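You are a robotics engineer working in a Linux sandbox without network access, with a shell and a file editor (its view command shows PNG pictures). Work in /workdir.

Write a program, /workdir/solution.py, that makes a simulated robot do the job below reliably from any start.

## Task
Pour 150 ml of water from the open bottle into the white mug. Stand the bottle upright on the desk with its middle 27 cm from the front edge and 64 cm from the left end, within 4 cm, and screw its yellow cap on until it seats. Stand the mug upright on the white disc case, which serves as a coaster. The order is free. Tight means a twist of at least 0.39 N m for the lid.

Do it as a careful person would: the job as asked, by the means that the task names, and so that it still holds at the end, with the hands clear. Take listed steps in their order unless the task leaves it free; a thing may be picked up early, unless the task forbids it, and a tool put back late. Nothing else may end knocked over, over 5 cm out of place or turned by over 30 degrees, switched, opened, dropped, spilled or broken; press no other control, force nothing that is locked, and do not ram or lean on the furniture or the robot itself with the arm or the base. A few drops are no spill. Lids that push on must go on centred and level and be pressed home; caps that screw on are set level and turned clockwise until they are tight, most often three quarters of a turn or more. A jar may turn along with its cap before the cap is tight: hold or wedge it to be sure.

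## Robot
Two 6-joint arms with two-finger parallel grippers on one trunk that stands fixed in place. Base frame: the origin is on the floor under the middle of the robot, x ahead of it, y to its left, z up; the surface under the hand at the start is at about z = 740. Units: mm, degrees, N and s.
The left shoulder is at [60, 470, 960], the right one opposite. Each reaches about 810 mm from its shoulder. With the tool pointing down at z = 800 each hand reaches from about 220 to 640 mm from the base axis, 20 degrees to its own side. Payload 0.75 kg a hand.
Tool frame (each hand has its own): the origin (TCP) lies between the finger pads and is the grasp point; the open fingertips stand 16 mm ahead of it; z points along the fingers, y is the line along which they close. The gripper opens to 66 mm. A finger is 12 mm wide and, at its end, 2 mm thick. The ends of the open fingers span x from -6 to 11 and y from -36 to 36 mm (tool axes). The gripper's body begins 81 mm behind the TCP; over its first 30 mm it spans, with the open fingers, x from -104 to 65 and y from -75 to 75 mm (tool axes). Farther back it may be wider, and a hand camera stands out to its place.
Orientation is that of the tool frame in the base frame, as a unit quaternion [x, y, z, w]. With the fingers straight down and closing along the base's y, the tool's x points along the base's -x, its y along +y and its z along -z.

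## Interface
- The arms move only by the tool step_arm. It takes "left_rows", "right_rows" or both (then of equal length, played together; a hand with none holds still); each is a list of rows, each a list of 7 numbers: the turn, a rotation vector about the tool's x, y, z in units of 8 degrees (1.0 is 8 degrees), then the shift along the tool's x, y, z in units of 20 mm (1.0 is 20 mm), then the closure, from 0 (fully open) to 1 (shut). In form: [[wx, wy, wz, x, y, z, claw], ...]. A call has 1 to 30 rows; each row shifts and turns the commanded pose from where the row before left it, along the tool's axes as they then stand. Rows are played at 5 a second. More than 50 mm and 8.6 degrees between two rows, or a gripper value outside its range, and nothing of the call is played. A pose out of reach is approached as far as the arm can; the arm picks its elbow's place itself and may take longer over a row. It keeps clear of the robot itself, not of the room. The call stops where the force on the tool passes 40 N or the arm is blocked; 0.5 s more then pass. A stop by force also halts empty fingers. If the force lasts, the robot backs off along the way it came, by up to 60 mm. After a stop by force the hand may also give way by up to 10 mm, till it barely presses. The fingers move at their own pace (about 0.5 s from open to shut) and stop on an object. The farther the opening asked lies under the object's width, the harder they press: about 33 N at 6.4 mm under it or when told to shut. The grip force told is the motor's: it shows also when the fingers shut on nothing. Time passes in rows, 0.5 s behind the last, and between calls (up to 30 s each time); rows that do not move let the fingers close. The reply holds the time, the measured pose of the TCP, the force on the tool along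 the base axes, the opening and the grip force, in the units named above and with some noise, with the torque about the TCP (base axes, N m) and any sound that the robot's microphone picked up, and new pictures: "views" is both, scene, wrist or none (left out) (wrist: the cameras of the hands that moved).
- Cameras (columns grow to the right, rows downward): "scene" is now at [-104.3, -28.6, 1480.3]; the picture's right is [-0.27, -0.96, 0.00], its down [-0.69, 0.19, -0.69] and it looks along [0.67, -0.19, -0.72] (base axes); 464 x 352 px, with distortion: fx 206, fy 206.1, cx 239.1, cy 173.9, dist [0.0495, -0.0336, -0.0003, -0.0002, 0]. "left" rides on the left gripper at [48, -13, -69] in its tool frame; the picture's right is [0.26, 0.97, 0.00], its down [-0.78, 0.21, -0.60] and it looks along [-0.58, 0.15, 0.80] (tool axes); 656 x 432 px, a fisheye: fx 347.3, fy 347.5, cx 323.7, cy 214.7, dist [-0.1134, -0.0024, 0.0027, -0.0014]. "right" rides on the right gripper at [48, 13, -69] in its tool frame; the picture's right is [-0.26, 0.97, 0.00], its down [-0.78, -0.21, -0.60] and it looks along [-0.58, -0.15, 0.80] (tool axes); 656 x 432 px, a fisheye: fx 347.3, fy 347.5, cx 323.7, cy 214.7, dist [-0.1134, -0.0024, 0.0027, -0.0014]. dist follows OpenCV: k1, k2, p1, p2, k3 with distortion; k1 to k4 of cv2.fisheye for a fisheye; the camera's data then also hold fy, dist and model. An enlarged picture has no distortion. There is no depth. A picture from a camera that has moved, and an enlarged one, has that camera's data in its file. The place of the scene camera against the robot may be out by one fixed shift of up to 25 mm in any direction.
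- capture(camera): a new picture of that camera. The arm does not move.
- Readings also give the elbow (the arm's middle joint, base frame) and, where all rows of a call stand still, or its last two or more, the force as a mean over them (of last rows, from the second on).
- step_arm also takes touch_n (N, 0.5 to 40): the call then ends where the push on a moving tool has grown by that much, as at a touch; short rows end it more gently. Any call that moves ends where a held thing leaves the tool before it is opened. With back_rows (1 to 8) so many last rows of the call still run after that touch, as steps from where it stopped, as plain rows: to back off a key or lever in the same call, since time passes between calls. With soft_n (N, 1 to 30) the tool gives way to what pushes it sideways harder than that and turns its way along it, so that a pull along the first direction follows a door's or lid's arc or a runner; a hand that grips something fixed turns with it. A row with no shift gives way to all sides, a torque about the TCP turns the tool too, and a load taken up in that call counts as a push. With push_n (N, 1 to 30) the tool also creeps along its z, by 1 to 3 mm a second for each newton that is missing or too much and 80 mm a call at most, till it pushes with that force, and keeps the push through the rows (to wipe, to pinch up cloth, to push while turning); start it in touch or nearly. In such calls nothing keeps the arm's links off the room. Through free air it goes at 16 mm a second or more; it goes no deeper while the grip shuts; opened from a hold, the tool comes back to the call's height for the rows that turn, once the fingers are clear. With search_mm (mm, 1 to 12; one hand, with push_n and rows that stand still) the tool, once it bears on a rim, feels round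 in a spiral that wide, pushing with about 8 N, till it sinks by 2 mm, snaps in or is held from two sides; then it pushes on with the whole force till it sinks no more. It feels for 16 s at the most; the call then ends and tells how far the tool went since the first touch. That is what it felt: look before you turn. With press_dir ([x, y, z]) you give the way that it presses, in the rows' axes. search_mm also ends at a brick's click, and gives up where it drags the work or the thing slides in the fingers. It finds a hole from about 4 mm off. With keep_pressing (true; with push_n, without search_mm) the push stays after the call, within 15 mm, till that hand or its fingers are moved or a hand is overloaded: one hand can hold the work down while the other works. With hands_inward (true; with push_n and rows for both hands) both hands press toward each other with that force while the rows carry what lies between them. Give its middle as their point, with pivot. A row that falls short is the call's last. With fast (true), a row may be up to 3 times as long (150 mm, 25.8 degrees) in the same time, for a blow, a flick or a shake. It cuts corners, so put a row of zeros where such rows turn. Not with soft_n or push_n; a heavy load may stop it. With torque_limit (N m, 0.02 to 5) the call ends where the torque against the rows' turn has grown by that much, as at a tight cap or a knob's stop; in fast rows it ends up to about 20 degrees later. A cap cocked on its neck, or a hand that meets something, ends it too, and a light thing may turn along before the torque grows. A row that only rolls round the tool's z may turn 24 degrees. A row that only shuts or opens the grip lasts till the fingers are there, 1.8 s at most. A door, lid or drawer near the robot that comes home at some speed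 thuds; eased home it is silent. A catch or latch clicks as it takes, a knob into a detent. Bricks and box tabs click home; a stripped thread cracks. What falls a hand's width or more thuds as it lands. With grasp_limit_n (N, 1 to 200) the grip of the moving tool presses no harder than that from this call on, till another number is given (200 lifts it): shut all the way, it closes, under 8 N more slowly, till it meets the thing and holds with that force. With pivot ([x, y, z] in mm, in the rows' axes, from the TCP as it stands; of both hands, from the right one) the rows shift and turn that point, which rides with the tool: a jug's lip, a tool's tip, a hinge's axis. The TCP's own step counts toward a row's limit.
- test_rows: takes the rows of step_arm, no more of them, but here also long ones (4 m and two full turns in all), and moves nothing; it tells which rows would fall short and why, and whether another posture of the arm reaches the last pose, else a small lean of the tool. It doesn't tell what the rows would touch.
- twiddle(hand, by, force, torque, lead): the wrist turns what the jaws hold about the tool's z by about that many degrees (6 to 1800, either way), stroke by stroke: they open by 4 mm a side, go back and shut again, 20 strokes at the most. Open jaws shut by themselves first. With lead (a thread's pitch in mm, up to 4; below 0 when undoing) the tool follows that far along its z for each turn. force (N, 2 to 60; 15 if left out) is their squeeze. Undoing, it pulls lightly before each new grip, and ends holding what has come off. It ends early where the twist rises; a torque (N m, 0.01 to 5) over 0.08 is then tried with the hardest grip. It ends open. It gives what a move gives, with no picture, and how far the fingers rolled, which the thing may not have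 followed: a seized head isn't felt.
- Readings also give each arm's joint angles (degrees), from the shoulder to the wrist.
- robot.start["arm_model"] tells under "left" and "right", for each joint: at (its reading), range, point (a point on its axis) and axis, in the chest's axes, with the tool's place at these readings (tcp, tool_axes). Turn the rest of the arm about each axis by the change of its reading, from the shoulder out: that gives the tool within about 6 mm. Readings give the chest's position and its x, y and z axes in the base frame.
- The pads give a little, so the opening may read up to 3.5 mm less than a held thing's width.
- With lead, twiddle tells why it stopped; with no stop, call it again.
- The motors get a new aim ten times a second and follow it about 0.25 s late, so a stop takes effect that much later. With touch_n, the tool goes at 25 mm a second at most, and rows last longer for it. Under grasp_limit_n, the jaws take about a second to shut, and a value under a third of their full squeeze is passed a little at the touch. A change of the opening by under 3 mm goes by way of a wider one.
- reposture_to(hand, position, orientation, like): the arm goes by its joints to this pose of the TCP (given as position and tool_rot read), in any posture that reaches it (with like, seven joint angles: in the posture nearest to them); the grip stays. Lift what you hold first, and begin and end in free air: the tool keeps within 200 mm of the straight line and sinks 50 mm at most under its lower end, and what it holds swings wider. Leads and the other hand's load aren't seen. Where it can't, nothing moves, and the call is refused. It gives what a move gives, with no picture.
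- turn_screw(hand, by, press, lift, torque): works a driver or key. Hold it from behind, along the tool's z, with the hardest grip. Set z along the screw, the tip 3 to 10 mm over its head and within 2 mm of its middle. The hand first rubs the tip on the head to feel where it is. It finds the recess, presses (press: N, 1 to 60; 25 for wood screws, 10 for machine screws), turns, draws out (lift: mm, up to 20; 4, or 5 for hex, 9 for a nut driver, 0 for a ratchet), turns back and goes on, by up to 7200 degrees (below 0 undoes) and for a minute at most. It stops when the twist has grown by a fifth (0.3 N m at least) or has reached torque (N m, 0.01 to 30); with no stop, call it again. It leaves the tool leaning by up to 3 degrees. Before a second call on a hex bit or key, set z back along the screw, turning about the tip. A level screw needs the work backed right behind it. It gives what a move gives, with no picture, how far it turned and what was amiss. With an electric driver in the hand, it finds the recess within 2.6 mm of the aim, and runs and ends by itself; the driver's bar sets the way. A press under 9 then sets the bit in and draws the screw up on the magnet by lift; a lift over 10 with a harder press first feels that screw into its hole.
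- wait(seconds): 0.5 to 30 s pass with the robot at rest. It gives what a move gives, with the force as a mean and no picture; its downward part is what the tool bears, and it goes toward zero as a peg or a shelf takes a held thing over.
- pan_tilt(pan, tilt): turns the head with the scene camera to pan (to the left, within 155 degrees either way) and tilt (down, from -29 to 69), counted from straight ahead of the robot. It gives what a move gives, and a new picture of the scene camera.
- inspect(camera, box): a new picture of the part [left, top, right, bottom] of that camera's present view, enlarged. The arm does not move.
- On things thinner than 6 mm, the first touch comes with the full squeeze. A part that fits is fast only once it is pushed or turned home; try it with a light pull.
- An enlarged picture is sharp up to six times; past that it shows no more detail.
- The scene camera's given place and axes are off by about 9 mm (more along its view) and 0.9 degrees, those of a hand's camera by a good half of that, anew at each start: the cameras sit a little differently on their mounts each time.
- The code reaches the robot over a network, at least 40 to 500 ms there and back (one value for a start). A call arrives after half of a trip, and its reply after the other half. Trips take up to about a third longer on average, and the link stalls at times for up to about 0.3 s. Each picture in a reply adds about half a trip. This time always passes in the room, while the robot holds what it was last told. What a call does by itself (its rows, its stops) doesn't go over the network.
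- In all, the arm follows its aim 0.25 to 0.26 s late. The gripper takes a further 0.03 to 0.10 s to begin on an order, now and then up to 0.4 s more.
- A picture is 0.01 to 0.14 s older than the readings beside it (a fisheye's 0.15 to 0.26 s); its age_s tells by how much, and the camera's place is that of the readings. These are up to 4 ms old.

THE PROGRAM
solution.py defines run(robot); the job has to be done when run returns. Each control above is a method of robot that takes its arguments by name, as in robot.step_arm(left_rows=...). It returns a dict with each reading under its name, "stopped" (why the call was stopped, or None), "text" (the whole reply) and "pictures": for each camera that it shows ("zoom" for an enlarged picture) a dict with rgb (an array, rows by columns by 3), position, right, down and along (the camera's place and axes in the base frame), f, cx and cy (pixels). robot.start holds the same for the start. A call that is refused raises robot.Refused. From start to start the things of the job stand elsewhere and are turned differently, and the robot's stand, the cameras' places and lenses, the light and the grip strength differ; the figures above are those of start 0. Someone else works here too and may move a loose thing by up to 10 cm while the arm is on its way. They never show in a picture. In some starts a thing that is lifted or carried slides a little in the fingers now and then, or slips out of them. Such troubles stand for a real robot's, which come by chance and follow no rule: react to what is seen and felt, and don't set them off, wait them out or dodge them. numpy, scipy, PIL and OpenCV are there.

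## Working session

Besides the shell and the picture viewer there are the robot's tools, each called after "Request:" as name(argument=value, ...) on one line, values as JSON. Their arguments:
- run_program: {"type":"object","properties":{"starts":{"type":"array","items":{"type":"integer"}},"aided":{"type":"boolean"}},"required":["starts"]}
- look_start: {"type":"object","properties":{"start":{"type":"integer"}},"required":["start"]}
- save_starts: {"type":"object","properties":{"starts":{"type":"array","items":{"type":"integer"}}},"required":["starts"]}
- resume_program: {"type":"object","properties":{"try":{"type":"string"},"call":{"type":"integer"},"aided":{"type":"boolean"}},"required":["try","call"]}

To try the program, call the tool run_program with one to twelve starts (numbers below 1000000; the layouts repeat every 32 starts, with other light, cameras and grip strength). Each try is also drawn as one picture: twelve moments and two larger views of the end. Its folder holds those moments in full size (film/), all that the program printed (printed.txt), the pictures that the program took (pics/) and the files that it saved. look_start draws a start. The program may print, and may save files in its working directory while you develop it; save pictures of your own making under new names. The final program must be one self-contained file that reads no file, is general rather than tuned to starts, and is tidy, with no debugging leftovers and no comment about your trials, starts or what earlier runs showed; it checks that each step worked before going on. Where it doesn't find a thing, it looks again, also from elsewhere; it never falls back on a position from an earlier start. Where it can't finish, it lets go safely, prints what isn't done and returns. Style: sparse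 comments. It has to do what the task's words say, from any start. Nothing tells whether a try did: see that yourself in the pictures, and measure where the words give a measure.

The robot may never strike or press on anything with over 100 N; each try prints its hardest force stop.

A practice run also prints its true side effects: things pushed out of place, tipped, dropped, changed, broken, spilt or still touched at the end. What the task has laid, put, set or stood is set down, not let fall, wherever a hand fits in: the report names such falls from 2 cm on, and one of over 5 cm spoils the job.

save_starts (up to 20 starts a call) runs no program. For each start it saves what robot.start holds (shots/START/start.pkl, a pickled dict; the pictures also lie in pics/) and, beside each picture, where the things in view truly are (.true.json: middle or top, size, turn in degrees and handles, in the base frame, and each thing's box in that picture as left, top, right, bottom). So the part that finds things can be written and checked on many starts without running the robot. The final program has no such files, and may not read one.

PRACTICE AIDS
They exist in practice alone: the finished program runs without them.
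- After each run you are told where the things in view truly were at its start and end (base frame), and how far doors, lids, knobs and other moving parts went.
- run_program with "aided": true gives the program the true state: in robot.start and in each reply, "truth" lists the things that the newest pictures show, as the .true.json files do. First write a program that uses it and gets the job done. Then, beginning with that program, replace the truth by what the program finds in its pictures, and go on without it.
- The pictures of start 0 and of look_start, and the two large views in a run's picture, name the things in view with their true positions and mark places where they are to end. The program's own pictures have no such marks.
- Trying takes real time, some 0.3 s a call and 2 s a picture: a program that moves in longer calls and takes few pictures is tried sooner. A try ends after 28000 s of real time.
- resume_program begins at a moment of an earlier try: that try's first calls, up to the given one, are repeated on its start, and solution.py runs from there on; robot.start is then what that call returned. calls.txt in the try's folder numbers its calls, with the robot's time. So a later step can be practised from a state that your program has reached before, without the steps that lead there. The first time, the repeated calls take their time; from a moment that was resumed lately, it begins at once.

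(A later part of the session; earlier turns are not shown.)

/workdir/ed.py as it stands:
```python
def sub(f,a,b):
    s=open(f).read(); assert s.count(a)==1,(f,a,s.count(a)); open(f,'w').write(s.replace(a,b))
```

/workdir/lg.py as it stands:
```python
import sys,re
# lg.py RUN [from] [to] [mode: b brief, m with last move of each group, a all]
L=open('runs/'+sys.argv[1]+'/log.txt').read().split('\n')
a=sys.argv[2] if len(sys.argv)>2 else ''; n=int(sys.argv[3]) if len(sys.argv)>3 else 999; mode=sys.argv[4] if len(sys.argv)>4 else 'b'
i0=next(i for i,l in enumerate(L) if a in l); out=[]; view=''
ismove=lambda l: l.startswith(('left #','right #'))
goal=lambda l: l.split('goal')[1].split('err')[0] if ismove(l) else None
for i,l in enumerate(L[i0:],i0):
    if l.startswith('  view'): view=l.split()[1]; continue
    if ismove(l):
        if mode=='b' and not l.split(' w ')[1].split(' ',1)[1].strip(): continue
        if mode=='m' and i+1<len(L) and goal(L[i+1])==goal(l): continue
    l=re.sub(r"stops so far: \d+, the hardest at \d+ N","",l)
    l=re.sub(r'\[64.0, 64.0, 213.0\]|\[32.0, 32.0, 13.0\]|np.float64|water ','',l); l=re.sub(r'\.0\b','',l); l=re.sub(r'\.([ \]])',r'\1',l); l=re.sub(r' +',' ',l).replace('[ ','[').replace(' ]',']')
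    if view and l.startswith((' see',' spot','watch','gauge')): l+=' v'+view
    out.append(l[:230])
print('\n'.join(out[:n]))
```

View /workdir/runs/020_start0/film.png

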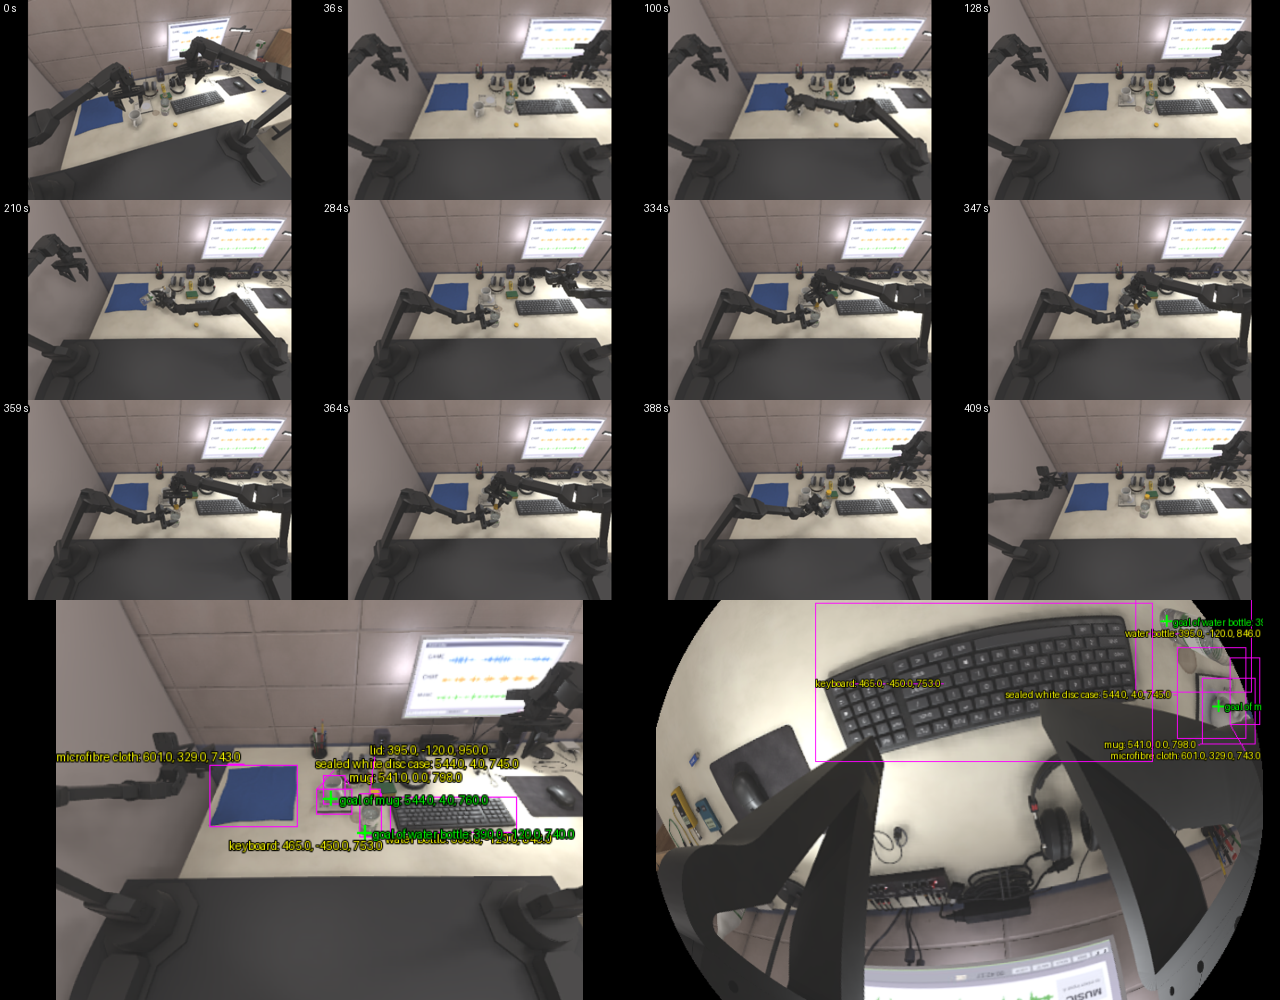

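```bash
cd /workdir && python3 lg.py 020_start0 '===== seat_mug' 200 b
```

```text
===== seat_mug
 spot disc case [549.3 -28 730.3] 0.78 v17
 spot bottle [443.1 -187.8 728.3] 0.64 v19
 spot mug [415.8 37.4 738.1] 0.9 v20
pinch ('right', (15), (4), (25), (42), (1), (30))
 spot bottle [441.5 -187.8 730.4] 0.65 v21
 see mug [411.5 61.7 743.3] [2.1 -0.9] 0.49 in tool [-86.8 24.3 93.3] v22
pinch ('right', (15), (5), (27), (59), (1), (30))
 see mug [413.9 64.2 739.2] [0.6 -0.4] 0.69 in tool [25.9 -33.2 40.2] v23
 TRUE mug [405, 66, 789] [116, 78, 95] 179 6 [735, 844] [[351, 67, 794]]
right #47 t 59.6 goal [403.8 97.8 862.1] err [0.2 0.4 -9.5] [0.1 0.1 -0.4] F [-5 -10 -1] q [64 58 41 -20 58 45] w 4.8 | stopped in row 3 (right hand): the force on the tool passed its limit at 40 N (the readings are from after the
MISSED the right arm stopped: stopped in row 3 (right hand): the force on the tool passed its limit at 40 N (the readings are from after the stop); the commanded pose is now the measured one
 TRUE bottle [433, -159, 846] 131 0 [740, 953]
 TRUE mug [404, 67, 814] [116, 78, 95] 178 5 [761, 867] [[350, 69, 818]]
 TRUE lid [310, -200, 746] -90 0 [740, 753]
right #49 t 61 goal [403.8 97.8 862.1] err [-1 -0.9 -10.5] [-0.4 0.4 -0.3] F [-5 -10 -4] q [64 58 41 -20 59 45] w 4.8 
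right #50 t 62.2 goal [403.8 97.8 862.1] err [-1 -0.9 -10.3] [-0.4 0.4 -0.3] F [-5 -9 -4] q [64 58 41 -20 59 45] w 4.8 
right #51 t 66.3 goal [403.8 97.8 862.1] err [0.7 2.9 -34.1] [1.1 -0.5 0.1] F [4 9 9] q [64 59 43 -21 54 47] w 4.7 
right #52 t 68.4 goal [404.5 100.7 828] err [0.2 0 0.1] [-0.1 -0.1 -0] F [-0 -0 -0] q [64 59 43 -21 54 47] w 44.4 
right #53 t 72.3 goal [402.4 97.3 908] err [-1.3 -4.2 -40.4] [-3.2 1.3 -0.3] F [0 1 -9] q [64 57 38 -19 64 43] w 44.4 
right #54 t 75.2 goal [375.5 52.8 1055] err [2.3 2.2 -34.3] [-2.9 1.2 -0.3] F [3 1 -9] q [64 41 40 -18 78 38] w 44.4 
right #55 t 77.2 goal [399.8 -470 1100] err [5.6 0.9 -11.3] [-0.3 1.4 0.3] F [17 1 5] q [0 -2 86 -0 97 0] w 44.4 
===== seat_mug
 spot disc case [549.5 -28 730.2] 0.77 v25
 spot bottle [443.3 -187.9 728] 0.64 v27
 spot mug [426.2 39.6 738] 0.85 v28
pinch ('right', (15), (4), (36), (59), (1), (30))
right #61 t 83.7 goal [399.8 -470 1100] err [3.8 0.4 -11.5] [0 1.7 0] F [10 -0 1] q [0 -2 86 0 97 0] w 44.4 
right #62 t 87.1 goal [349 11.2 1055] err [0 -2.3 -7.3] [-0.6 0.6 -0.5] F [-12 -20 -9] q [60 44 23 -4 104 24] w 44.4 
 spot bottle [443.4 -188.3 728.7] 0.64 v29
right #64 t 90 goal [349 11.2 943.3] err [0.3 -2 -28] [-2.8 1.7 0.1] F [11 21 -1] q [60 41 56 -4 78 25] w 44.4 
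 see mug [421.3 64.2 743.4] [2.3 -0.9] 0.62 in tool [-83.1 0.7 88] v30
pinch ('right', (15), (4), (36), (59), (1), (30))
right #66 t 93.8 goal [408.6 94.8 887.1] err [-0.2 -5.9 -9.3] [-1.4 0.8 -0.3] F [-13 -25 0] q [61 53 44 -12 58 30] w 44.4 
right #67 t 95 goal [408.6 94.8 887.1] err [-0.3 -0.7 -5.2] [-0.7 0.2 0.1] F [-13 -24 0] q [61 53 43 -12 58 30] w 44.4 
 see mug [424.1 66.5 739.4] [0.8 -0.4] 0.74 in tool [24.1 -34 40] v31
right #69 t 98.2 goal [409 98 832.5] err [0.8 1.8 0.8] [0.5 0.2 -0.1] F [2 4 6] q [62 57 46 -15 51 33] w 44.4 
right #70 t 100.2 goal [409 98 832.5] err [0.8 1.9 -0.7] [0.1 -0.1 0.2] F [-9 -18 4] q [62 57 46 -15 51 33] w 4.3 
 TRUE mug [416, 69, 789] [116, 78, 95] -170 4 [737, 840] [[363, 60, 794]]
right #72 t 102.4 goal [409 98 862.5] err [-2.2 -2.8 -25] [-1.8 1.2 -0.3] F [-8 -17 -6] q [62 57 44 -14 55 32] w 4.3 
right #73 t 103.6 goal [409 98 862.5] err [-1.1 -1.1 -23.8] [-1.3 0.8 -0.1] F [-1 -4 -6] q [62 57 44 -15 54 32] w 4.3 
right #74 t 104.8 goal [409 98 862.5] err [-0.5 0.7 -22.4] [-0.8 0.6 0] F [11 22 -6] q [62 57 44 -15 54 32] w 4.3 
right #75 t 105.9 goal [409 98 862.5] err [-0.9 0.4 -18.7] [-0.4 0.5 0.2] F [18 34 -7] q [62 56 45 -15 53 32] w 4.3 
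right #76 t 107.1 goal [409 98 862.5] err [-1.1 -1.4 -15.7] [-0.9 0.7 0] F [1 2 -12] q [62 56 44 -15 54 32] w 4.3 
 TRUE mug [413, 65, 803] [116, 78, 95] -171 3 [753, 854] [[360, 57, 810]]
right #78 t 111.1 goal [514.5 21.7 862.5] err [-0.3 4 14.6] [1.7 -0.7 0.1] F [-19 -18 -5] q [45 53 46 10 51 -18] w 4.2 
right #79 t 112.3 goal [514.5 21.7 862.5] err [-0.7 2.4 13.7] [1 -0.4 0.2] F [-25 -24 -3] q [45 53 45 10 52 -18] w 4.2 
right #80 t 113.5 goal [514.5 21.7 862.5] err [0.7 -0.3 4.9] [0.4 -0.3 0.2] F [-19 -19 -2] q [45 54 46 10 52 -19] w 4.2 
 TRUE mug [533, -5, 823] [116, 78, 95] -147 3 [772, 873] [[488, -34, 829]]
right #82 t 117.8 goal [514.5 21.7 862.5] err [4.1 2.2 -18.9] [1.4 -1.3 0.1] F [-3 -4 4] q [45 55 48 11 47 -20] w 4.2 
right #83 t 119.8 goal [518.6 23.9 843.6] err [-0.4 -0.3 -0.2] [-0.1 0.1 0] F [-14 -15 -2] q [45 55 48 11 47 -20] w 44.1 
right #84 t 123.6 goal [518.6 23.9 923.6] err [-4 -3.9 -37] [-2.3 2.3 0.3] F [-0 1 -8] q [45 54 40 9 58 -18] w 44.1 
right #85 t 126.3 goal [485.9 -11.3 1055] err [1.8 1.8 -32] [-2.1 2.1 0.3] F [1 3 -8] q [44 41 40 8 72 -16] w 44.1 
right #86 t 128 goal [399.8 -470 1100] err [6.2 1.8 -10.8] [-0.1 1.7 0.3] F [16 1 4] q [0 -1 86 -0 97 -0] w 44.1 
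 TRUE mug [541, 0, 798] [116, 78, 95] -147 0 [750, 845] [[497, -30, 806]]
 TRUE sealed white disc case [544, 4, 745] [142, 125, 10] -90 0 [740, 750]
 spot mug [558.3 -17.2 747.9] 0.81 v33
 spot disc case [553.7 -24.3 729.2] 0.84 v34
===== pour
 spot bottle [442.8 -187.8 728.7] 0.63 v36
 spot mug [558.3 -17.2 748] 0.79 v37
 spot cap [322.2 -231.6 723.4] 0.95 v38
place [332.6 -68 734.5] [-70 90 0]
right #95 t 135.8 goal [515.3 -406 1060] err [3.7 -0.8 -16.5] [-0.3 2.4 -0.2] F [15 2 -5] q [8 -2 136 0 -42 0] w 44.1 
right #96 t 137.3 goal [515.3 -406 1060] err [2.8 -0.5 -16.2] [0 2.1 -0.2] F [13 -1 -4] q [8 -2 137 0 -42 0] w 65.6 
right #97 t 140.2 goal [412.3 -260 1060.9] err [-0.4 -1.6 -4.2] [-0.3 0.8 -0.4] F [-11 -1 1] q [2 5 125 -82 -80 50] w 65.6 
 spot bottle [440.9 -187.6 731.2] 0.68 v39
 spot mug [558.2 -17.3 748.1] 0.82 v40
right #100 t 143.8 goal [413.3 -254.7 865.9] err [-4 -0.7 -2.8] [-0.1 0.8 0.4] F [-9 -2 8] q [4 33 127 -81 -76 21] w 65.6 
 see bottle [436.8 -163.7 740.8] [1.5 -0.2] 0.87 in tool [-99.6 -16 79.9] v41
right #102 t 146.1 goal [429.3 -222.8 858.3] err [-3.9 -1.7 -2.4] [-0.3 0.5 0.4] F [-10 -3 8] q [9 36 122 -77 -73 24] w 65.6 
right #103 t 147.3 goal [429.3 -222.8 858.3] err [-0.7 -0.5 -1.1] [-0.1 0.5 0.1] F [-10 -3 7] q [9 36 122 -76 -73 24] w 65.6 
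 see bottle [436.4 -163.2 741.1] [1.5 -0.2] 0.83 in tool [-99.5 0.8 45.1] v42
right #105 t 151.5 goal [441 -163.4 913.5] err [-0.1 -1.4 -3] [-0.3 0.2 0] F [-11 -6 5] q [18 29 117 -72 -66 35] w 65.6 
right #106 t 154.3 goal [440.1 -163.3 881.5] err [-0.5 0.7 -2] [-0.3 0.5 0.4] F [-10 -4 8] q [18 34 116 -70 -67 30] w 65.6 
 see bottle [434 -162.3 741] [1.6 -0.3] 0.74 in tool [-66.4 1.8 -11.7] v43
right #108 t 157.6 goal [436.9 -162.4 843.4] err [0.9 -1.3 -2.7] [-0.6 0.4 -0] F [-7 -3 8] q [18 40 116 -68 -69 25] w 65.6 
right #109 t 158.8 goal [436.9 -162.4 843.4] err [1.3 -0.4 -1.3] [-0.2 0 -0.2] F [-5 -3 7] q [18 40 116 -68 -69 24] w 65.6 
right #110 t 161.2 goal [436.9 -162.4 843.4] err [1.1 0.5 -0.7] [0.1 -0.2 -0.1] F [-7 -4 7] q [18 40 116 -68 -70 24] w 60.7 
right #111 t 162.8 goal [436.9 -162.4 843.4] err [1.2 0.6 -0.6] [0.1 0.1 -0.1] F [-6 -1 7] q [18 40 116 -68 -70 24] w 58.6 
 see bottle [432.9 -162.4 740.6] [2.5 -0.2] 0.54 in tool [-102.3 -1.1 -17.3] v44
 spot bottle [447.7 -188 725.7] 0.49 v45
bias right [-7 23 6.1]
 TRUE bottle [434, -159, 846] 131 0 [740, 953]
right #115 t 165.6 goal [436.9 -162.4 868.4] err [-2 0.1 -23.1] [-0.7 2.3 -0.1] F [11 3 -19] q [18 39 116 -68 -68 27] w 58.4 
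right #116 t 166.8 goal [436.9 -162.4 868.4] err [-0.8 0.6 -15.3] [-0.5 1.1 -0.1] F [12 2 -18] q [18 38 116 -68 -68 27] w 58.4 
right #117 t 168 goal [436.9 -162.4 868.4] err [-0.7 0.8 -7.1] [-0.3 0.2 0.1] F [8 3 -17] q [18 37 117 -69 -68 27] w 58.4 
 see bottle [430.4 -162.8 759.1] [2.7 0.2] 0.55 in tool [-102.3 -1.2 -17.5] v46
right #119 t 174.8 goal [461.9 122.5 866.8] err [-7.6 -10.6 -2] [-0.4 -1.1 8.6] F [-11 -18 4] q [59 54 76 24 -32 -19] w 58.4 
right #120 t 176.6 goal [461.9 122.5 866.8] err [3.5 -4.1 -3.5] [-0.8 -0.9 0] F [-10 -20 5] q [62 58 68 46 -34 -37] w 58.4 
 see bottle [470.2 119.8 761.1] [-1.9 -0.5] 0.56 in tool [-102.1 -0.7 -17.6] v47
 TRUE bottle [462, 123, 870] 89 3 [761, 978]
 spot mug [557.9 -17.3 748.3] 0.83 v48
right #124 t 182.9 goal [471.2 106.9 879] err [0.4 -3.3 -35.4] [-2.9 0 0.5] F [12 20 -18] q [57 58 74 16 -34 46] w 58.5 
right #125 t 184.1 goal [471.2 106.9 879] err [2.5 -4.4 -32.8] [-1.9 0.2 -0.3] F [2 3 -14] q [57 58 74 16 -35 47] w 58.8 
right #126 t 185.2 goal [471.2 106.9 879] err [-0.4 -0.9 -29.7] [-1.2 0.2 -0.2] F [2 3 -16] q [57 58 74 17 -35 47] w 58.6 
watch 0.48 ring off [-6.1 4.8 0] tilt 58.81 56.57 rim 0.66 [-2.2 0.3 2.3] level 38.74 0.05 v49
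 TRUE bottle [469, 107, 853] 72 57 [757, 949]
right #129 t 188.4 goal [485.5 91.8 878.8] err [-2.6 3.4 -21.7] [-0.2 -0.2 0.1] F [13 20 -17] q [55 57 75 10 -38 64] w 58.6 
watch 0.52 ring off [-6.1 3.7 0] tilt 71.36 68.92 rim 0.6 [-0.5 0 0.6] level 75.54 0.06 v50
 TRUE bottle [481, 96, 859] 63 69 [779, 939]
right #132 t 190.2 goal [485.6 91.7 878.6] err [-1.4 3.1 -15.1] [0.1 -0.4 -0.3] F [5 6 -11] q [55 57 75 9 -40 72] w 58.6 
right #133 t 196.8 goal [485.7 91.6 878.5] err [-0.9 4.7 -6.6] [0.4 -0.7 -0.1] F [0 -1 -6] q [55 57 74 8 -41 80] w 58.5 
dose 84.38 85.9
 TRUE bottle [483, 97, 873] 47 84 [817, 929]
right #135 t 200.2 goal [485.5 91.8 878.8] err [1.5 2.3 -15.9] [0.3 -0.1 -0.5] F [9 11 -16] q [55 57 74 10 -38 65] w 58.5 
watch 0.57 ring off [-6.6 3.9 0] tilt 71.73 69.21 rim 0.66 [-1.1 0.2 1.1] level 31.1 0.98 v51
 TRUE bottle [485, 95, 865] 62 70 [786, 944]
right #138 t 201.9 goal [485.6 91.7 878.6] err [0.4 3.7 -9.8] [0.4 -0.4 -0.6] F [3 5 -8] q [55 57 74 9 -40 72] w 58.5 
right #139 t 208.5 goal [485.7 91.6 878.4] err [-0.5 5.1 -0.3] [0.9 -0.8 -0.2] F [-1 -0 -5] q [55 57 74 8 -42 82] w 58.5 
right #140 t 209.7 goal [485.7 91.6 878.4] err [-0.4 5.1 0.1] [0.9 -0.8 -0.2] F [-1 0 -4] q [55 57 74 8 -42 82] w 58.5 
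dose 85.94 87.75
 TRUE bottle [484, 97, 879] 45 86 [826, 931]
right #142 t 213.2 goal [485.5 91.8 878.8] err [0.9 3 -13.1] [0.4 -0.1 -0.1] F [12 16 -17] q [55 57 75 10 -38 65] w 58.5 
watch 0.57 ring off [-6.2 3.4 0] tilt 71.83 69.18 rim 0.73 [-2.6 0.2 2.4] level 44.87 0.99 v52
 TRUE bottle [485, 95, 868] 62 70 [789, 947]
right #145 t 219.5 goal [467.6 114.3 879] err [0.3 1.6 -10.1] [0.5 0.2 -0.3] F [-1 -4 -7] q [61 56 68 47 -32 -36] w 58.3 
 see bottle [467.8 119.7 766.8] [0.8 -1.8] 0.58 in tool [-102.2 -0.8 -17.9] v53
right #147 t 226.2 goal [324.1 -46.8 866.9] err [-1.6 4.2 9.7] [1 -0.9 -0.2] F [2 5 -15] q [53 30 129 -17 -60 7] w 58.7 
 see bottle [319.4 -41.5 774.7] [1.4 -1] 0.54 in tool [-102.4 -1 -18.3] v54
 TRUE bottle [318, -40, 882] 119 1 [775, 989]
right #150 t 228.2 goal [325.8 -45.5 856.6] err [0.3 4.3 27.4] [2.3 -1.6 -0.4] F [-5 -8 7] q [53 30 129 -16 -62 6] w 58.7 
right #151 t 229.4 goal [325.8 -45.5 856.6] err [-0.6 3.6 23.5] [1.7 -1.3 0.3] F [-3 -1 2] q [52 30 129 -17 -61 7] w 58.7 
right #152 t 230.6 goal [325.8 -45.5 856.6] err [0 1.6 15] [0.9 -0.6 -0.2] F [1 2 4] q [52 31 129 -17 -61 7] w 58.7 
right #153 t 231.8 goal [325.8 -45.5 856.6] err [-0.8 -0.4 6.2] [0.1 0 0] F [-2 1 6] q [52 32 129 -18 -61 7] w 58.7 
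right #154 t 236 goal [325.8 -45.5 856.6] err [-0.6 -1.4 -15.1] [0.5 0.1 0.1] F [-6 -8 14] q [52 37 128 -17 -65 6] w 58.6 
right #155 t 238 goal [325.2 -46.9 841.5] err [0.1 0 0.1] [0 -0.1 0] F [-1 0 1] q [52 37 128 -17 -65 6] w 66 
right #156 t 241.8 goal [325.2 -46.9 921.5] err [0.5 -0.8 -17.7] [-1.1 0.6 0] F [7 9 -13] q [52 23 130 -20 -54 10] w 66 
right #157 t 244.2 goal [325.2 -46.9 1055] err [-1.7 -1.2 -22.2] [-1.8 1.2 0.1] F [-1 1 -10] q [52 6 129 -23 -45 16] w 66 
right #158 t 245.8 goal [515.3 -406 1060] err [3.1 3.2 -14.9] [-0.2 1.9 0.4] F [15 2 -8] q [8 -2 136 -0 -42 0] w 66 
 TRUE bottle [321, -44, 846] 119 0 [740, 953]
gauge 44.43 1 v55
===== close_bottle
 spot bottle [329.4 -71.5 726.4] 0.48 v57
 spot mug [558.2 -17.2 748.1] 0.81 v58
 spot cap [322.4 -231.7 723.2] 0.95 v60
left #166 t 252.4 goal [515.3 406 1060] err [2.6 0.9 -10.8] [0.3 1.7 0.1] F [10 -0 1] q [8 -3 136 -0 -42 0] w 65.8 
left #167 t 253.8 goal [515.3 406 1060] err [2.3 0.9 -10.9] [0.3 1.7 0.1] F [9 -1 0] q [8 -3 136 -0 -42 0] w 65.8 
left #168 t 257.1 goal [313.2 28.9 1057.5] err [-0.9 2.7 -6.1] [0.9 0.6 0.5] F [-9 8 1] q [46 8 122 -50 -52 36] w 65.8 
 spot bottle [328.4 -72.3 728] 0.52 v61
 spot mug [557.3 -17.2 748.9] 0.86 v62
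left #171 t 260.7 goal [313.8 23.5 862.5] err [-1.3 2.7 -6.7] [0.9 0.5 0.2] F [-6 6 9] q [47 35 122 -42 -61 16] w 65.8 
 see bottle [291.9 -51.1 737.7] [-0.1 -0.5] 0.73 in tool [-100.9 -30.4 58.9] v63
left #173 t 263 goal [285.4 7.2 855.6] err [1 1.2 -1.6] [0 0.1 -0.1] F [2 -2 5] q [52 36 122 -36 -61 13] w 65.8 
 see bottle [292.8 -53.4 738.4] [-0.1 -0.3] 0.74 in tool [-100.8 -0.8 45.8] v64
left #175 t 267.3 goal [292.5 -54.8 910.8] err [-1.2 3.9 -7.2] [0.8 0.2 -0.3] F [-6 11 5] q [57 32 111 -37 -47 22] w 65.8 
left #176 t 268.5 goal [292.5 -54.8 910.8] err [-0.2 0.9 -5.5] [0.6 0.4 0.4] F [-5 10 7] q [57 32 111 -37 -47 22] w 65.8 
left #177 t 271.1 goal [292.6 -54.6 878.8] err [2.3 -0.5 -0.9] [0.1 0 0.5] F [-4 5 7] q [57 37 110 -34 -50 18] w 65.8 
left #178 t 272.3 goal [292.6 -54.6 878.8] err [1.8 -1 -1] [0.1 0.1 0.4] F [1 1 4] q [57 37 110 -34 -50 18] w 65.8 
left #179 t 273.5 goal [292.6 -54.6 878.8] err [-1.1 -0.9 -0.7] [-0 -0.2 -0.2] F [3 -3 1] q [57 37 110 -35 -51 18] w 65.8 
 see bottle [298.6 -52 738.4] [-2.2 -1.2] 0.66 in tool [-65.5 -0.8 -10.6] v65
left #181 t 276.8 goal [294.7 -54.6 840.8] err [-2.8 1.2 -0.9] [0.6 0.4 -0.2] F [-5 8 8] q [57 42 109 -33 -53 14] w 65.8 
left #182 t 278 goal [294.7 -54.6 840.8] err [-2.4 0.6 -0.6] [0.4 0 -0.4] F [-6 9 9] q [57 42 109 -33 -53 13] w 65.8 
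left #183 t 279.1 goal [294.7 -54.6 840.8] err [-0.4 0 -0.4] [0 0.1 0.1] F [-4 8 9] q [57 43 108 -32 -54 13] w 65.8 
left #184 t 281.6 goal [294.7 -54.6 840.8] err [-0.1 -0.7 -0.4] [-0.1 0 0.1] F [-5 9 6] q [57 43 108 -32 -54 13] w 60.7 
left #185 t 283.1 goal [294.7 -54.6 840.8] err [0 -0.9 -0.4] [-0.1 0.1 0.2] F [-4 7 5] q [57 43 108 -32 -54 13] w 58.6 
 see bottle [298 -56.8 738.2] [-0.9 0.1] 0.52 in tool [-102.2 3.7 -18.1] v66
 spot bottle [330.5 -75.2 723.6] 0.47 v67
bias left [-24.9 17.2 3.6]
 TRUE bottle [319, -46, 846] 116 0 [740, 953]
cap rooms -150 [20 20 20 19 13 20 20 20 20 20]
right #189 t 287.3 goal [399.8 -470 1100] err [0.5 1.1 -9.5] [0.1 1.1 0.2] F [-7 2 -8] q [0 -3 87 0 96 -0] w 66 
right #190 t 288.9 goal [399.8 -470 1100] err [0.1 1 -6.7] [0.1 1.1 0.2] F [-8 0 -8] q [0 -3 87 0 97 -0] w 47.9 
right #191 t 291.3 goal [308.9 -205.2 1025] err [0.3 -4.6 -3] [-0.7 0.8 -0.7] F [-9 -10 -3] q [46 1 96 0 84 0] w 47.9 
 spot cap [323.6 -232.1 721.4] 0.92 v68
right #193 t 296.3 goal [308.9 -205.2 1025] err [-0.1 -0.8 -3.5] [-0.6 0.6 -0.7] F [-3 -4 -1] q [47 2 96 0 84 -150] w 47.9 
right #194 t 299.8 goal [308.9 -205.2 834.6] err [-0.6 -0.3 0.1] [-0 0.1 -0.3] F [2 1 6] q [47 16 116 0 49 -150] w 47.9 
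 see cap [308.7 -200.4 739] [0.2 -0.1] 0.81 in tool [1.5 -5.3 82.2] v69
right #196 t 302.6 goal [308.8 -200.5 793] err [0.3 -0.9 1.1] [-0.3 0 -0.2] F [2 0 7] q [47 22 116 0 42 -150] w 47.9 
 see cap [309 -201.2 738.9] [0.1 0] 0.84 in tool [-0.6 -0.9 42.2] v70
right #198 t 305.3 goal [309.1 -201.2 772.9] err [-0 -0.1 0.5] [-0 0.1 -0.2] F [2 1 6] q [47 25 117 0 39 -150] w 47.9 
 see cap [309.4 -201.5 739] [-0 -0.1] 0.81 in tool [-0.2 -0.4 21.2] v71
right #200 t 307.5 goal [309.4 -201.5 759] err [-0.5 -0.4 0.3] [-0.2 0.2 -0.2] F [1 3 6] q [47 27 117 0 36 -150] w 47.9 
right #201 t 309.3 goal [309.4 -201.5 759] err [-0.6 -0.6 -0.1] [-0.2 0.2 -0.1] F [-2 -3 7] q [47 27 117 0 36 -150] w 30.6 
 TRUE lid [310, -201, 747] -90 0 [740, 753]
 see cap [309.6 -202.2 739.1] [-0.2 -0.1] 0.62 in tool [0.4 0.1 6.7] v72
right #204 t 311.8 goal [309.4 -201.5 784] err [-5.2 -5 -13.9] [-1.4 1.4 -0.2] F [8 6 -10] q [47 25 117 0 40 -150] w 30.6 
right #205 t 312.9 goal [309.4 -201.5 784] err [-3.3 -3.5 -6.8] [-1.1 0.9 -0.1] F [3 3 -9] q [47 24 117 0 40 -150] w 30.6 
right #206 t 314.1 goal [309.4 -201.5 784] err [-1.6 -1.7 -3.8] [-0.6 0.6 -0.1] F [2 2 -8] q [47 24 117 0 40 -150] w 30.6 
right #207 t 317.7 goal [309.4 -201.5 1016.9] err [6.4 7.3 -5.1] [-0.3 0.2 -0.2] F [2 1 -9] q [47 4 94 0 82 -150] w 30.6 
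right #208 t 318.9 goal [309.4 -201.5 1016.9] err [3.5 4.4 2.8] [0.4 -0.3 0.4] F [10 12 1] q [47 2 95 0 82 -150] w 30.6 
right #209 t 321.7 goal [315.6 -48 1011.9] err [2.1 -0.5 9.6] [1.1 -1.1 -0.2] F [-12 -20 -9] q [59 27 59 -0 92 -150] w 30.6 
right #210 t 322.9 goal [315.6 -48 1011.9] err [0.4 0.7 4.5] [0.4 -0.7 0] F [-11 -20 -8] q [59 28 59 -0 93 -150] w 30.6 
 see cap [317.6 -47.2 996.9] [-1.6 -0.7] 0.72 in tool [0.3 0 6.6] v73
rim [0.5 0.1 19.7] [0.5 0.1 19.6]
 see bottle's neck [318.6 -47.1 747.9] [-0.1 -0] 0.71 in tool [0.5 0.6 66.6] v74
right #213 t 326.5 goal [315.6 -48 1001.7] err [0.8 1.7 6.1] [0.4 -0.8 0] F [3 4 6] q [59 28 60 -0 91 -150] w 30.6 
right #214 t 327.7 goal [315.6 -48 1001.7] err [-0.6 1.3 2.8] [0.3 -0.3 0.4] F [2 2 4] q [59 28 61 -0 91 -150] w 30.6 
 TRUE bottle [320, -47, 846] 116 0 [740, 953]
 TRUE lid [317, -45, 992] -78 1 [985, 999]
 see bottle's neck [317.8 -46.8 744.1] [0.1 -0.1] 0.66 in tool [1.3 1.6 58.1] v75
right #217 t 330.3 goal [316.4 -48 985.7] err [-1.5 0.6 2.6] [0.1 -0.1 0.4] F [2 5 6] q [59 28 64 -0 88 -150] w 30.6 
right #218 t 331.5 goal [316.4 -48 985.7] err [-1.6 0.6 1] [0.1 -0.1 0.4] F [2 6 6] q [59 28 64 -0 88 -150] w 30.6 
 TRUE bottle [320, -47, 846] 116 0 [740, 953]
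 TRUE lid [317, -46, 974] -78 1 [968, 981]
 see bottle's neck [317.6 -47.1 743.7] [0.2 -0.2] 0.61 in tool [2.2 1.5 41] v76
right #221 t 333.7 goal [316.5 -48.3 976.7] err [-0.4 0.1 1.2] [0.2 -0.3 0.3] F [2 5 7] q [59 28 66 -0 86 -150] w 30.6 
 TRUE bottle [320, -47, 846] 116 0 [740, 953]
 TRUE lid [318, -47, 966] -78 1 [959, 973]
 see bottle's neck [317.9 -46.9 743.5] [0.2 -0.2] 0.56 in tool [1.7 0.3 32.6] v77
```

```bash
cd /workdir && python3 - <<'E'
from ed import sub
sub('lg.py',"    if l.startswith('  view')","    l=re.sub(r'stops so far: \\d+, the hardest at \\d+ N','',l)\n    if l.startswith('  view')")
E
python3 lg.py 020_start0 'sunk' 200 b | grep -v 'TRUE bottle' | cut -c1-120 | paste - - | head -30; for s in 5 9; do echo; grep -E '^(watch|dose|gauge|pinch|sunk|bias|MISSED|desk|rim|cap rooms)' runs/020_start$s/log.txt | cut -c1-170; done; python3 lg.py 020_start27 '===== seat_mug' 200 b | tail -32
```

```text
sunk [0.7 0.3 0.5]	 TRUE lid [319, -47, 953] -79 0 [946, 960]
twist 25 0.1	 TRUE lid [320, -47, 953] -103 0 [946, 959]
twist 50 0.05	 TRUE lid [319, -48, 953] -128 0 [946, 959]
twist 75 0.12	 TRUE lid [318, -48, 952] -153 1 [946, 959]
twist 100 0.1	 TRUE lid [318, -48, 952] -178 1 [945, 959]
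twist 125 0.07	 TRUE lid [317, -49, 952] 157 1 [945, 959]
twist 150 0.09	 TRUE lid [317, -48, 952] 132 1 [945, 959]
twist 175 0.04	 TRUE lid [317, -48, 951] 106 1 [944, 958]
twist 200 0.05	 TRUE lid [316, -48, 951] 81 1 [944, 958]
twist 210 0.05	 TRUE lid [317, -47, 951] 71 1 [944, 958]
twist 220 0.06	 TRUE lid [317, -47, 951] 62 1 [944, 958]
twist 230 0.08	 TRUE lid [317, -47, 951] 51 1 [944, 957]
twist 240 0.06	 TRUE lid [317, -47, 951] 41 1 [944, 957]
twist 250 0.33	 TRUE lid [318, -47, 950] 33 1 [944, 957]
twist 254 0.43	 TRUE lid [318, -47, 950] 29 1 [944, 957]
twist 258 0.53	 TRUE lid [318, -47, 950] 25 1 [944, 957]
twist 262 0.7	 TRUE lid [318, -47, 950] 22 1 [944, 957]
 TRUE lid [319, -47, 950] 22 0 [944, 957]	 see bottle [298.6 -56.8 761] [-1.1 0.8] 0.45 in tool [-101.8 3.2 -19.9] v78
 see bottle [386.9 -142.5 773.4] [-2.5 0.4] 0.53 in tool [-101.8 3.1 -19.6] v79	 spot bottle [406.2 -148.7 726.2] 0.5 v81
 spot cap on the bottle [403.1 -147.7 729.6] 0.76 v82	===== stand_bottle
 spot bottle [405.6 -148.6 727] 0.52 v84	 spot mug [558.2 -17.2 748] 0.84 v85
	

desk 733.32 goal [411.3 -58.8 733.3] from cap [75.2 74.7  0. ]
pinch None
bias right [-38.4  -0.9  -0.3]
pinch ('left', np.float64(18.0), np.float64(4.0), np.float64(-62.0), np.float64(-39.0), np.float64(1.0), np.float64(30.0))
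pinch ('left', np.float64(19.0), np.float64(3.0), np.float64(-47.0), np.float64(-57.0), np.float64(-1.0), np.float64(22.0))
bias right [-37.9  -9.1  -3.3]
watch 0.52 ring off [ -7.8 -18.2   0. ] tilt 56.31 58.56 rim 0.64 [-4.  -0.2  4.5] level 39.92 0.05
watch 0.48 ring off [ -9.3 -17.4   0. ] tilt 68.21 72.38 rim 0.53 [-1.9 -0.4  3. ] level 33.88 0.11
dose 80.92 79.53
watch 0.43 ring off [ -8.4 -17.5   0. ] tilt 68.6 72.73 rim 0.58 [-2.4 -0.3  3.4] level 37.06 0.08
dose 82.12 80.65
watch 0.49 ring off [ -8.5 -17.5   0. ] tilt 68.81 72.63 rim 0.61 [-2.8 -0.5  3.8] level 34.22 0.65
dose 83.16 81.78
watch 0.37 ring off [ -7.6 -16.9   0. ] tilt 68.86 71.85 rim 0.53 [-2.2 -0.2  3. ] level 43.21 0.87
gauge 41.17 0.99
bias left [ -1.3 -20.8  12.7]
cap rooms -150 [19. 13. 20. 17. 20. 20. 20. 20. 20. 20.]
rim [ 0.5  0.  20.1] [ 0.7  0.  20. ]
sunk [-0.1 -0.7 -0.6]
bias right [-37.8  -9.   -3.4]

desk 748.29 goal [ 401.  -196.1  748.3] from cap [85.2 75.1  0. ]
pinch None
bias right [ 2.4 13.6 -1.2]
pinch ('right', np.float64(16.0), np.float64(3.0), np.float64(44.0), np.float64(55.0), np.float64(1.0), np.float64(22.0))
pinch ('right', np.float64(17.0), np.float64(3.0), np.float64(36.0), np.float64(42.0), np.float64(1.0), np.float64(22.0))
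bias right [ 6.  15.3 -1.3]
watch 0.31 ring off [ 8.1 19.5  0. ] tilt 61.47 59.13 rim 0.57 [-3.6  0.3  3.6] level 27.75 0.01
watch 0.37 ring off [10.3 17.4  0. ] tilt 73.63 68.79 rim 0.62 [-2.   0.1  2.3] level 30.0 0.05
dose 84.51 88.29
watch 0.33 ring off [10.3 17.5  0. ] tilt 73.91 69.9 rim 0.64 [-3.4  0.   3.6] level 30.99 1.0
dose 86.08 90.11
watch 0.25 ring off [ 9.9 18.2  0. ] tilt 74.11 73.12 rim 0.62 [-3.2  0.3  3.4] level 43.24 1.0
gauge 42.98 1.0
bias left [-9.9 15.2 -4.5]
cap rooms -150 [20 20 20 20 20 20 20 20 20 20]
rim [ 0.3 -0.1 18.5] [ 0.4 -0.1 18.3]
sunk [1.5 0.6 1.6]
 spot mug [459.8 50.6 740.2] 0.87 v24
 see bottle [452.6 -82.5 738.6] [1.1 -0.1] 0.88 in tool [-105.7 -5.6 90.7] v25
 see bottle [453.4 -83.3 738.8] [1 0.1] 0.83 in tool [-102.3 -0.2 42.9] v26
 see bottle [453.9 -83.7 738.8] [1 0.1] 0.76 in tool [-66.6 -1.1 -12.2] v27
 see bottle [456.9 -79.5 739.2] [0.5 -0.7] 0.62 in tool [-102.7 0.3 -16] v28
 spot bottle [452.3 -90.4 734] 0.51 v29
bias right [8.3 10.3 1.3]
 TRUE bottle [461, -86, 846] -56 0 [740, 953]
 see bottle [456.6 -79.9 760] [0.2 -0.8] 0.63 in tool [-102.4 0.4 -17.7] v30
 see bottle [429.8 -164.4 769.9] [0.5 -2] 0.48 in tool [-103.2 -0.3 -22.3] v31
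 TRUE bottle [431, -176, 872] -80 1 [765, 979]
 TRUE bottle [434, -175, 846] -80 0 [740, 953]
 spot disc case [584.9 -53.9 730] 0.88 v33
 spot bottle [424.5 -178.9 734] 0.56 v34
 spot mug [460.3 50.8 739.5] 0.86 v35
pinch ('right', (9), (4), (52), (24), (-1), (30))
right #78 t 120.4 goal [414.8 -10 1055] err [-0.7 -23.1 -5.4] [-1 1.2 -2.6] F [-9 -13 -5] q [51 48 16 0 107 1] w 44 right hand out of reach, approached as far as the arm can: row 14 (row 14: the arm is stretched; short by 23 mm an
MISSED the right arm stopped: right hand out of reach, approached as far as the arm can
 TRUE bottle [434, -175, 846] -80 0 [740, 953]
 TRUE mug [475, 37, 787] [116, 78, 95] -90 0 [740, 835] [[475, -17, 795]]
 TRUE lid [360, -250, 746] -90 0 [740, 753]
===== seat_mug
 spot disc case [584.8 -53.9 730.2] 0.88 v37
 spot bottle [424.3 -178.9 734.3] 0.56 v39
 spot mug [460.5 51 739.1] 0.82 v40
pinch ('right', (9), (4), (52), (24), (-1), (30))
right #90 t 137.7 goal [414.8 -9.9 1055] err [1.2 -23.4 -6.7] [-0.9 1.2 -3] F [-7 -9 -3] q [51 49 15 0 108 1] w 44 right hand out of reach, approached as far as the arm can: row 14 (row 14: the arm is stretched; short by 24 mm and
MISSED the right arm stopped: right hand out of reach, approached as far as the arm can
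 TRUE bottle [434, -175, 846] -80 0 [740, 953]
 TRUE mug [475, 37, 787] [116, 78, 95] -90 0 [740, 835] [[475, -17, 795]]
 TRUE lid [360, -250, 746] -90 0 [740, 753]
```

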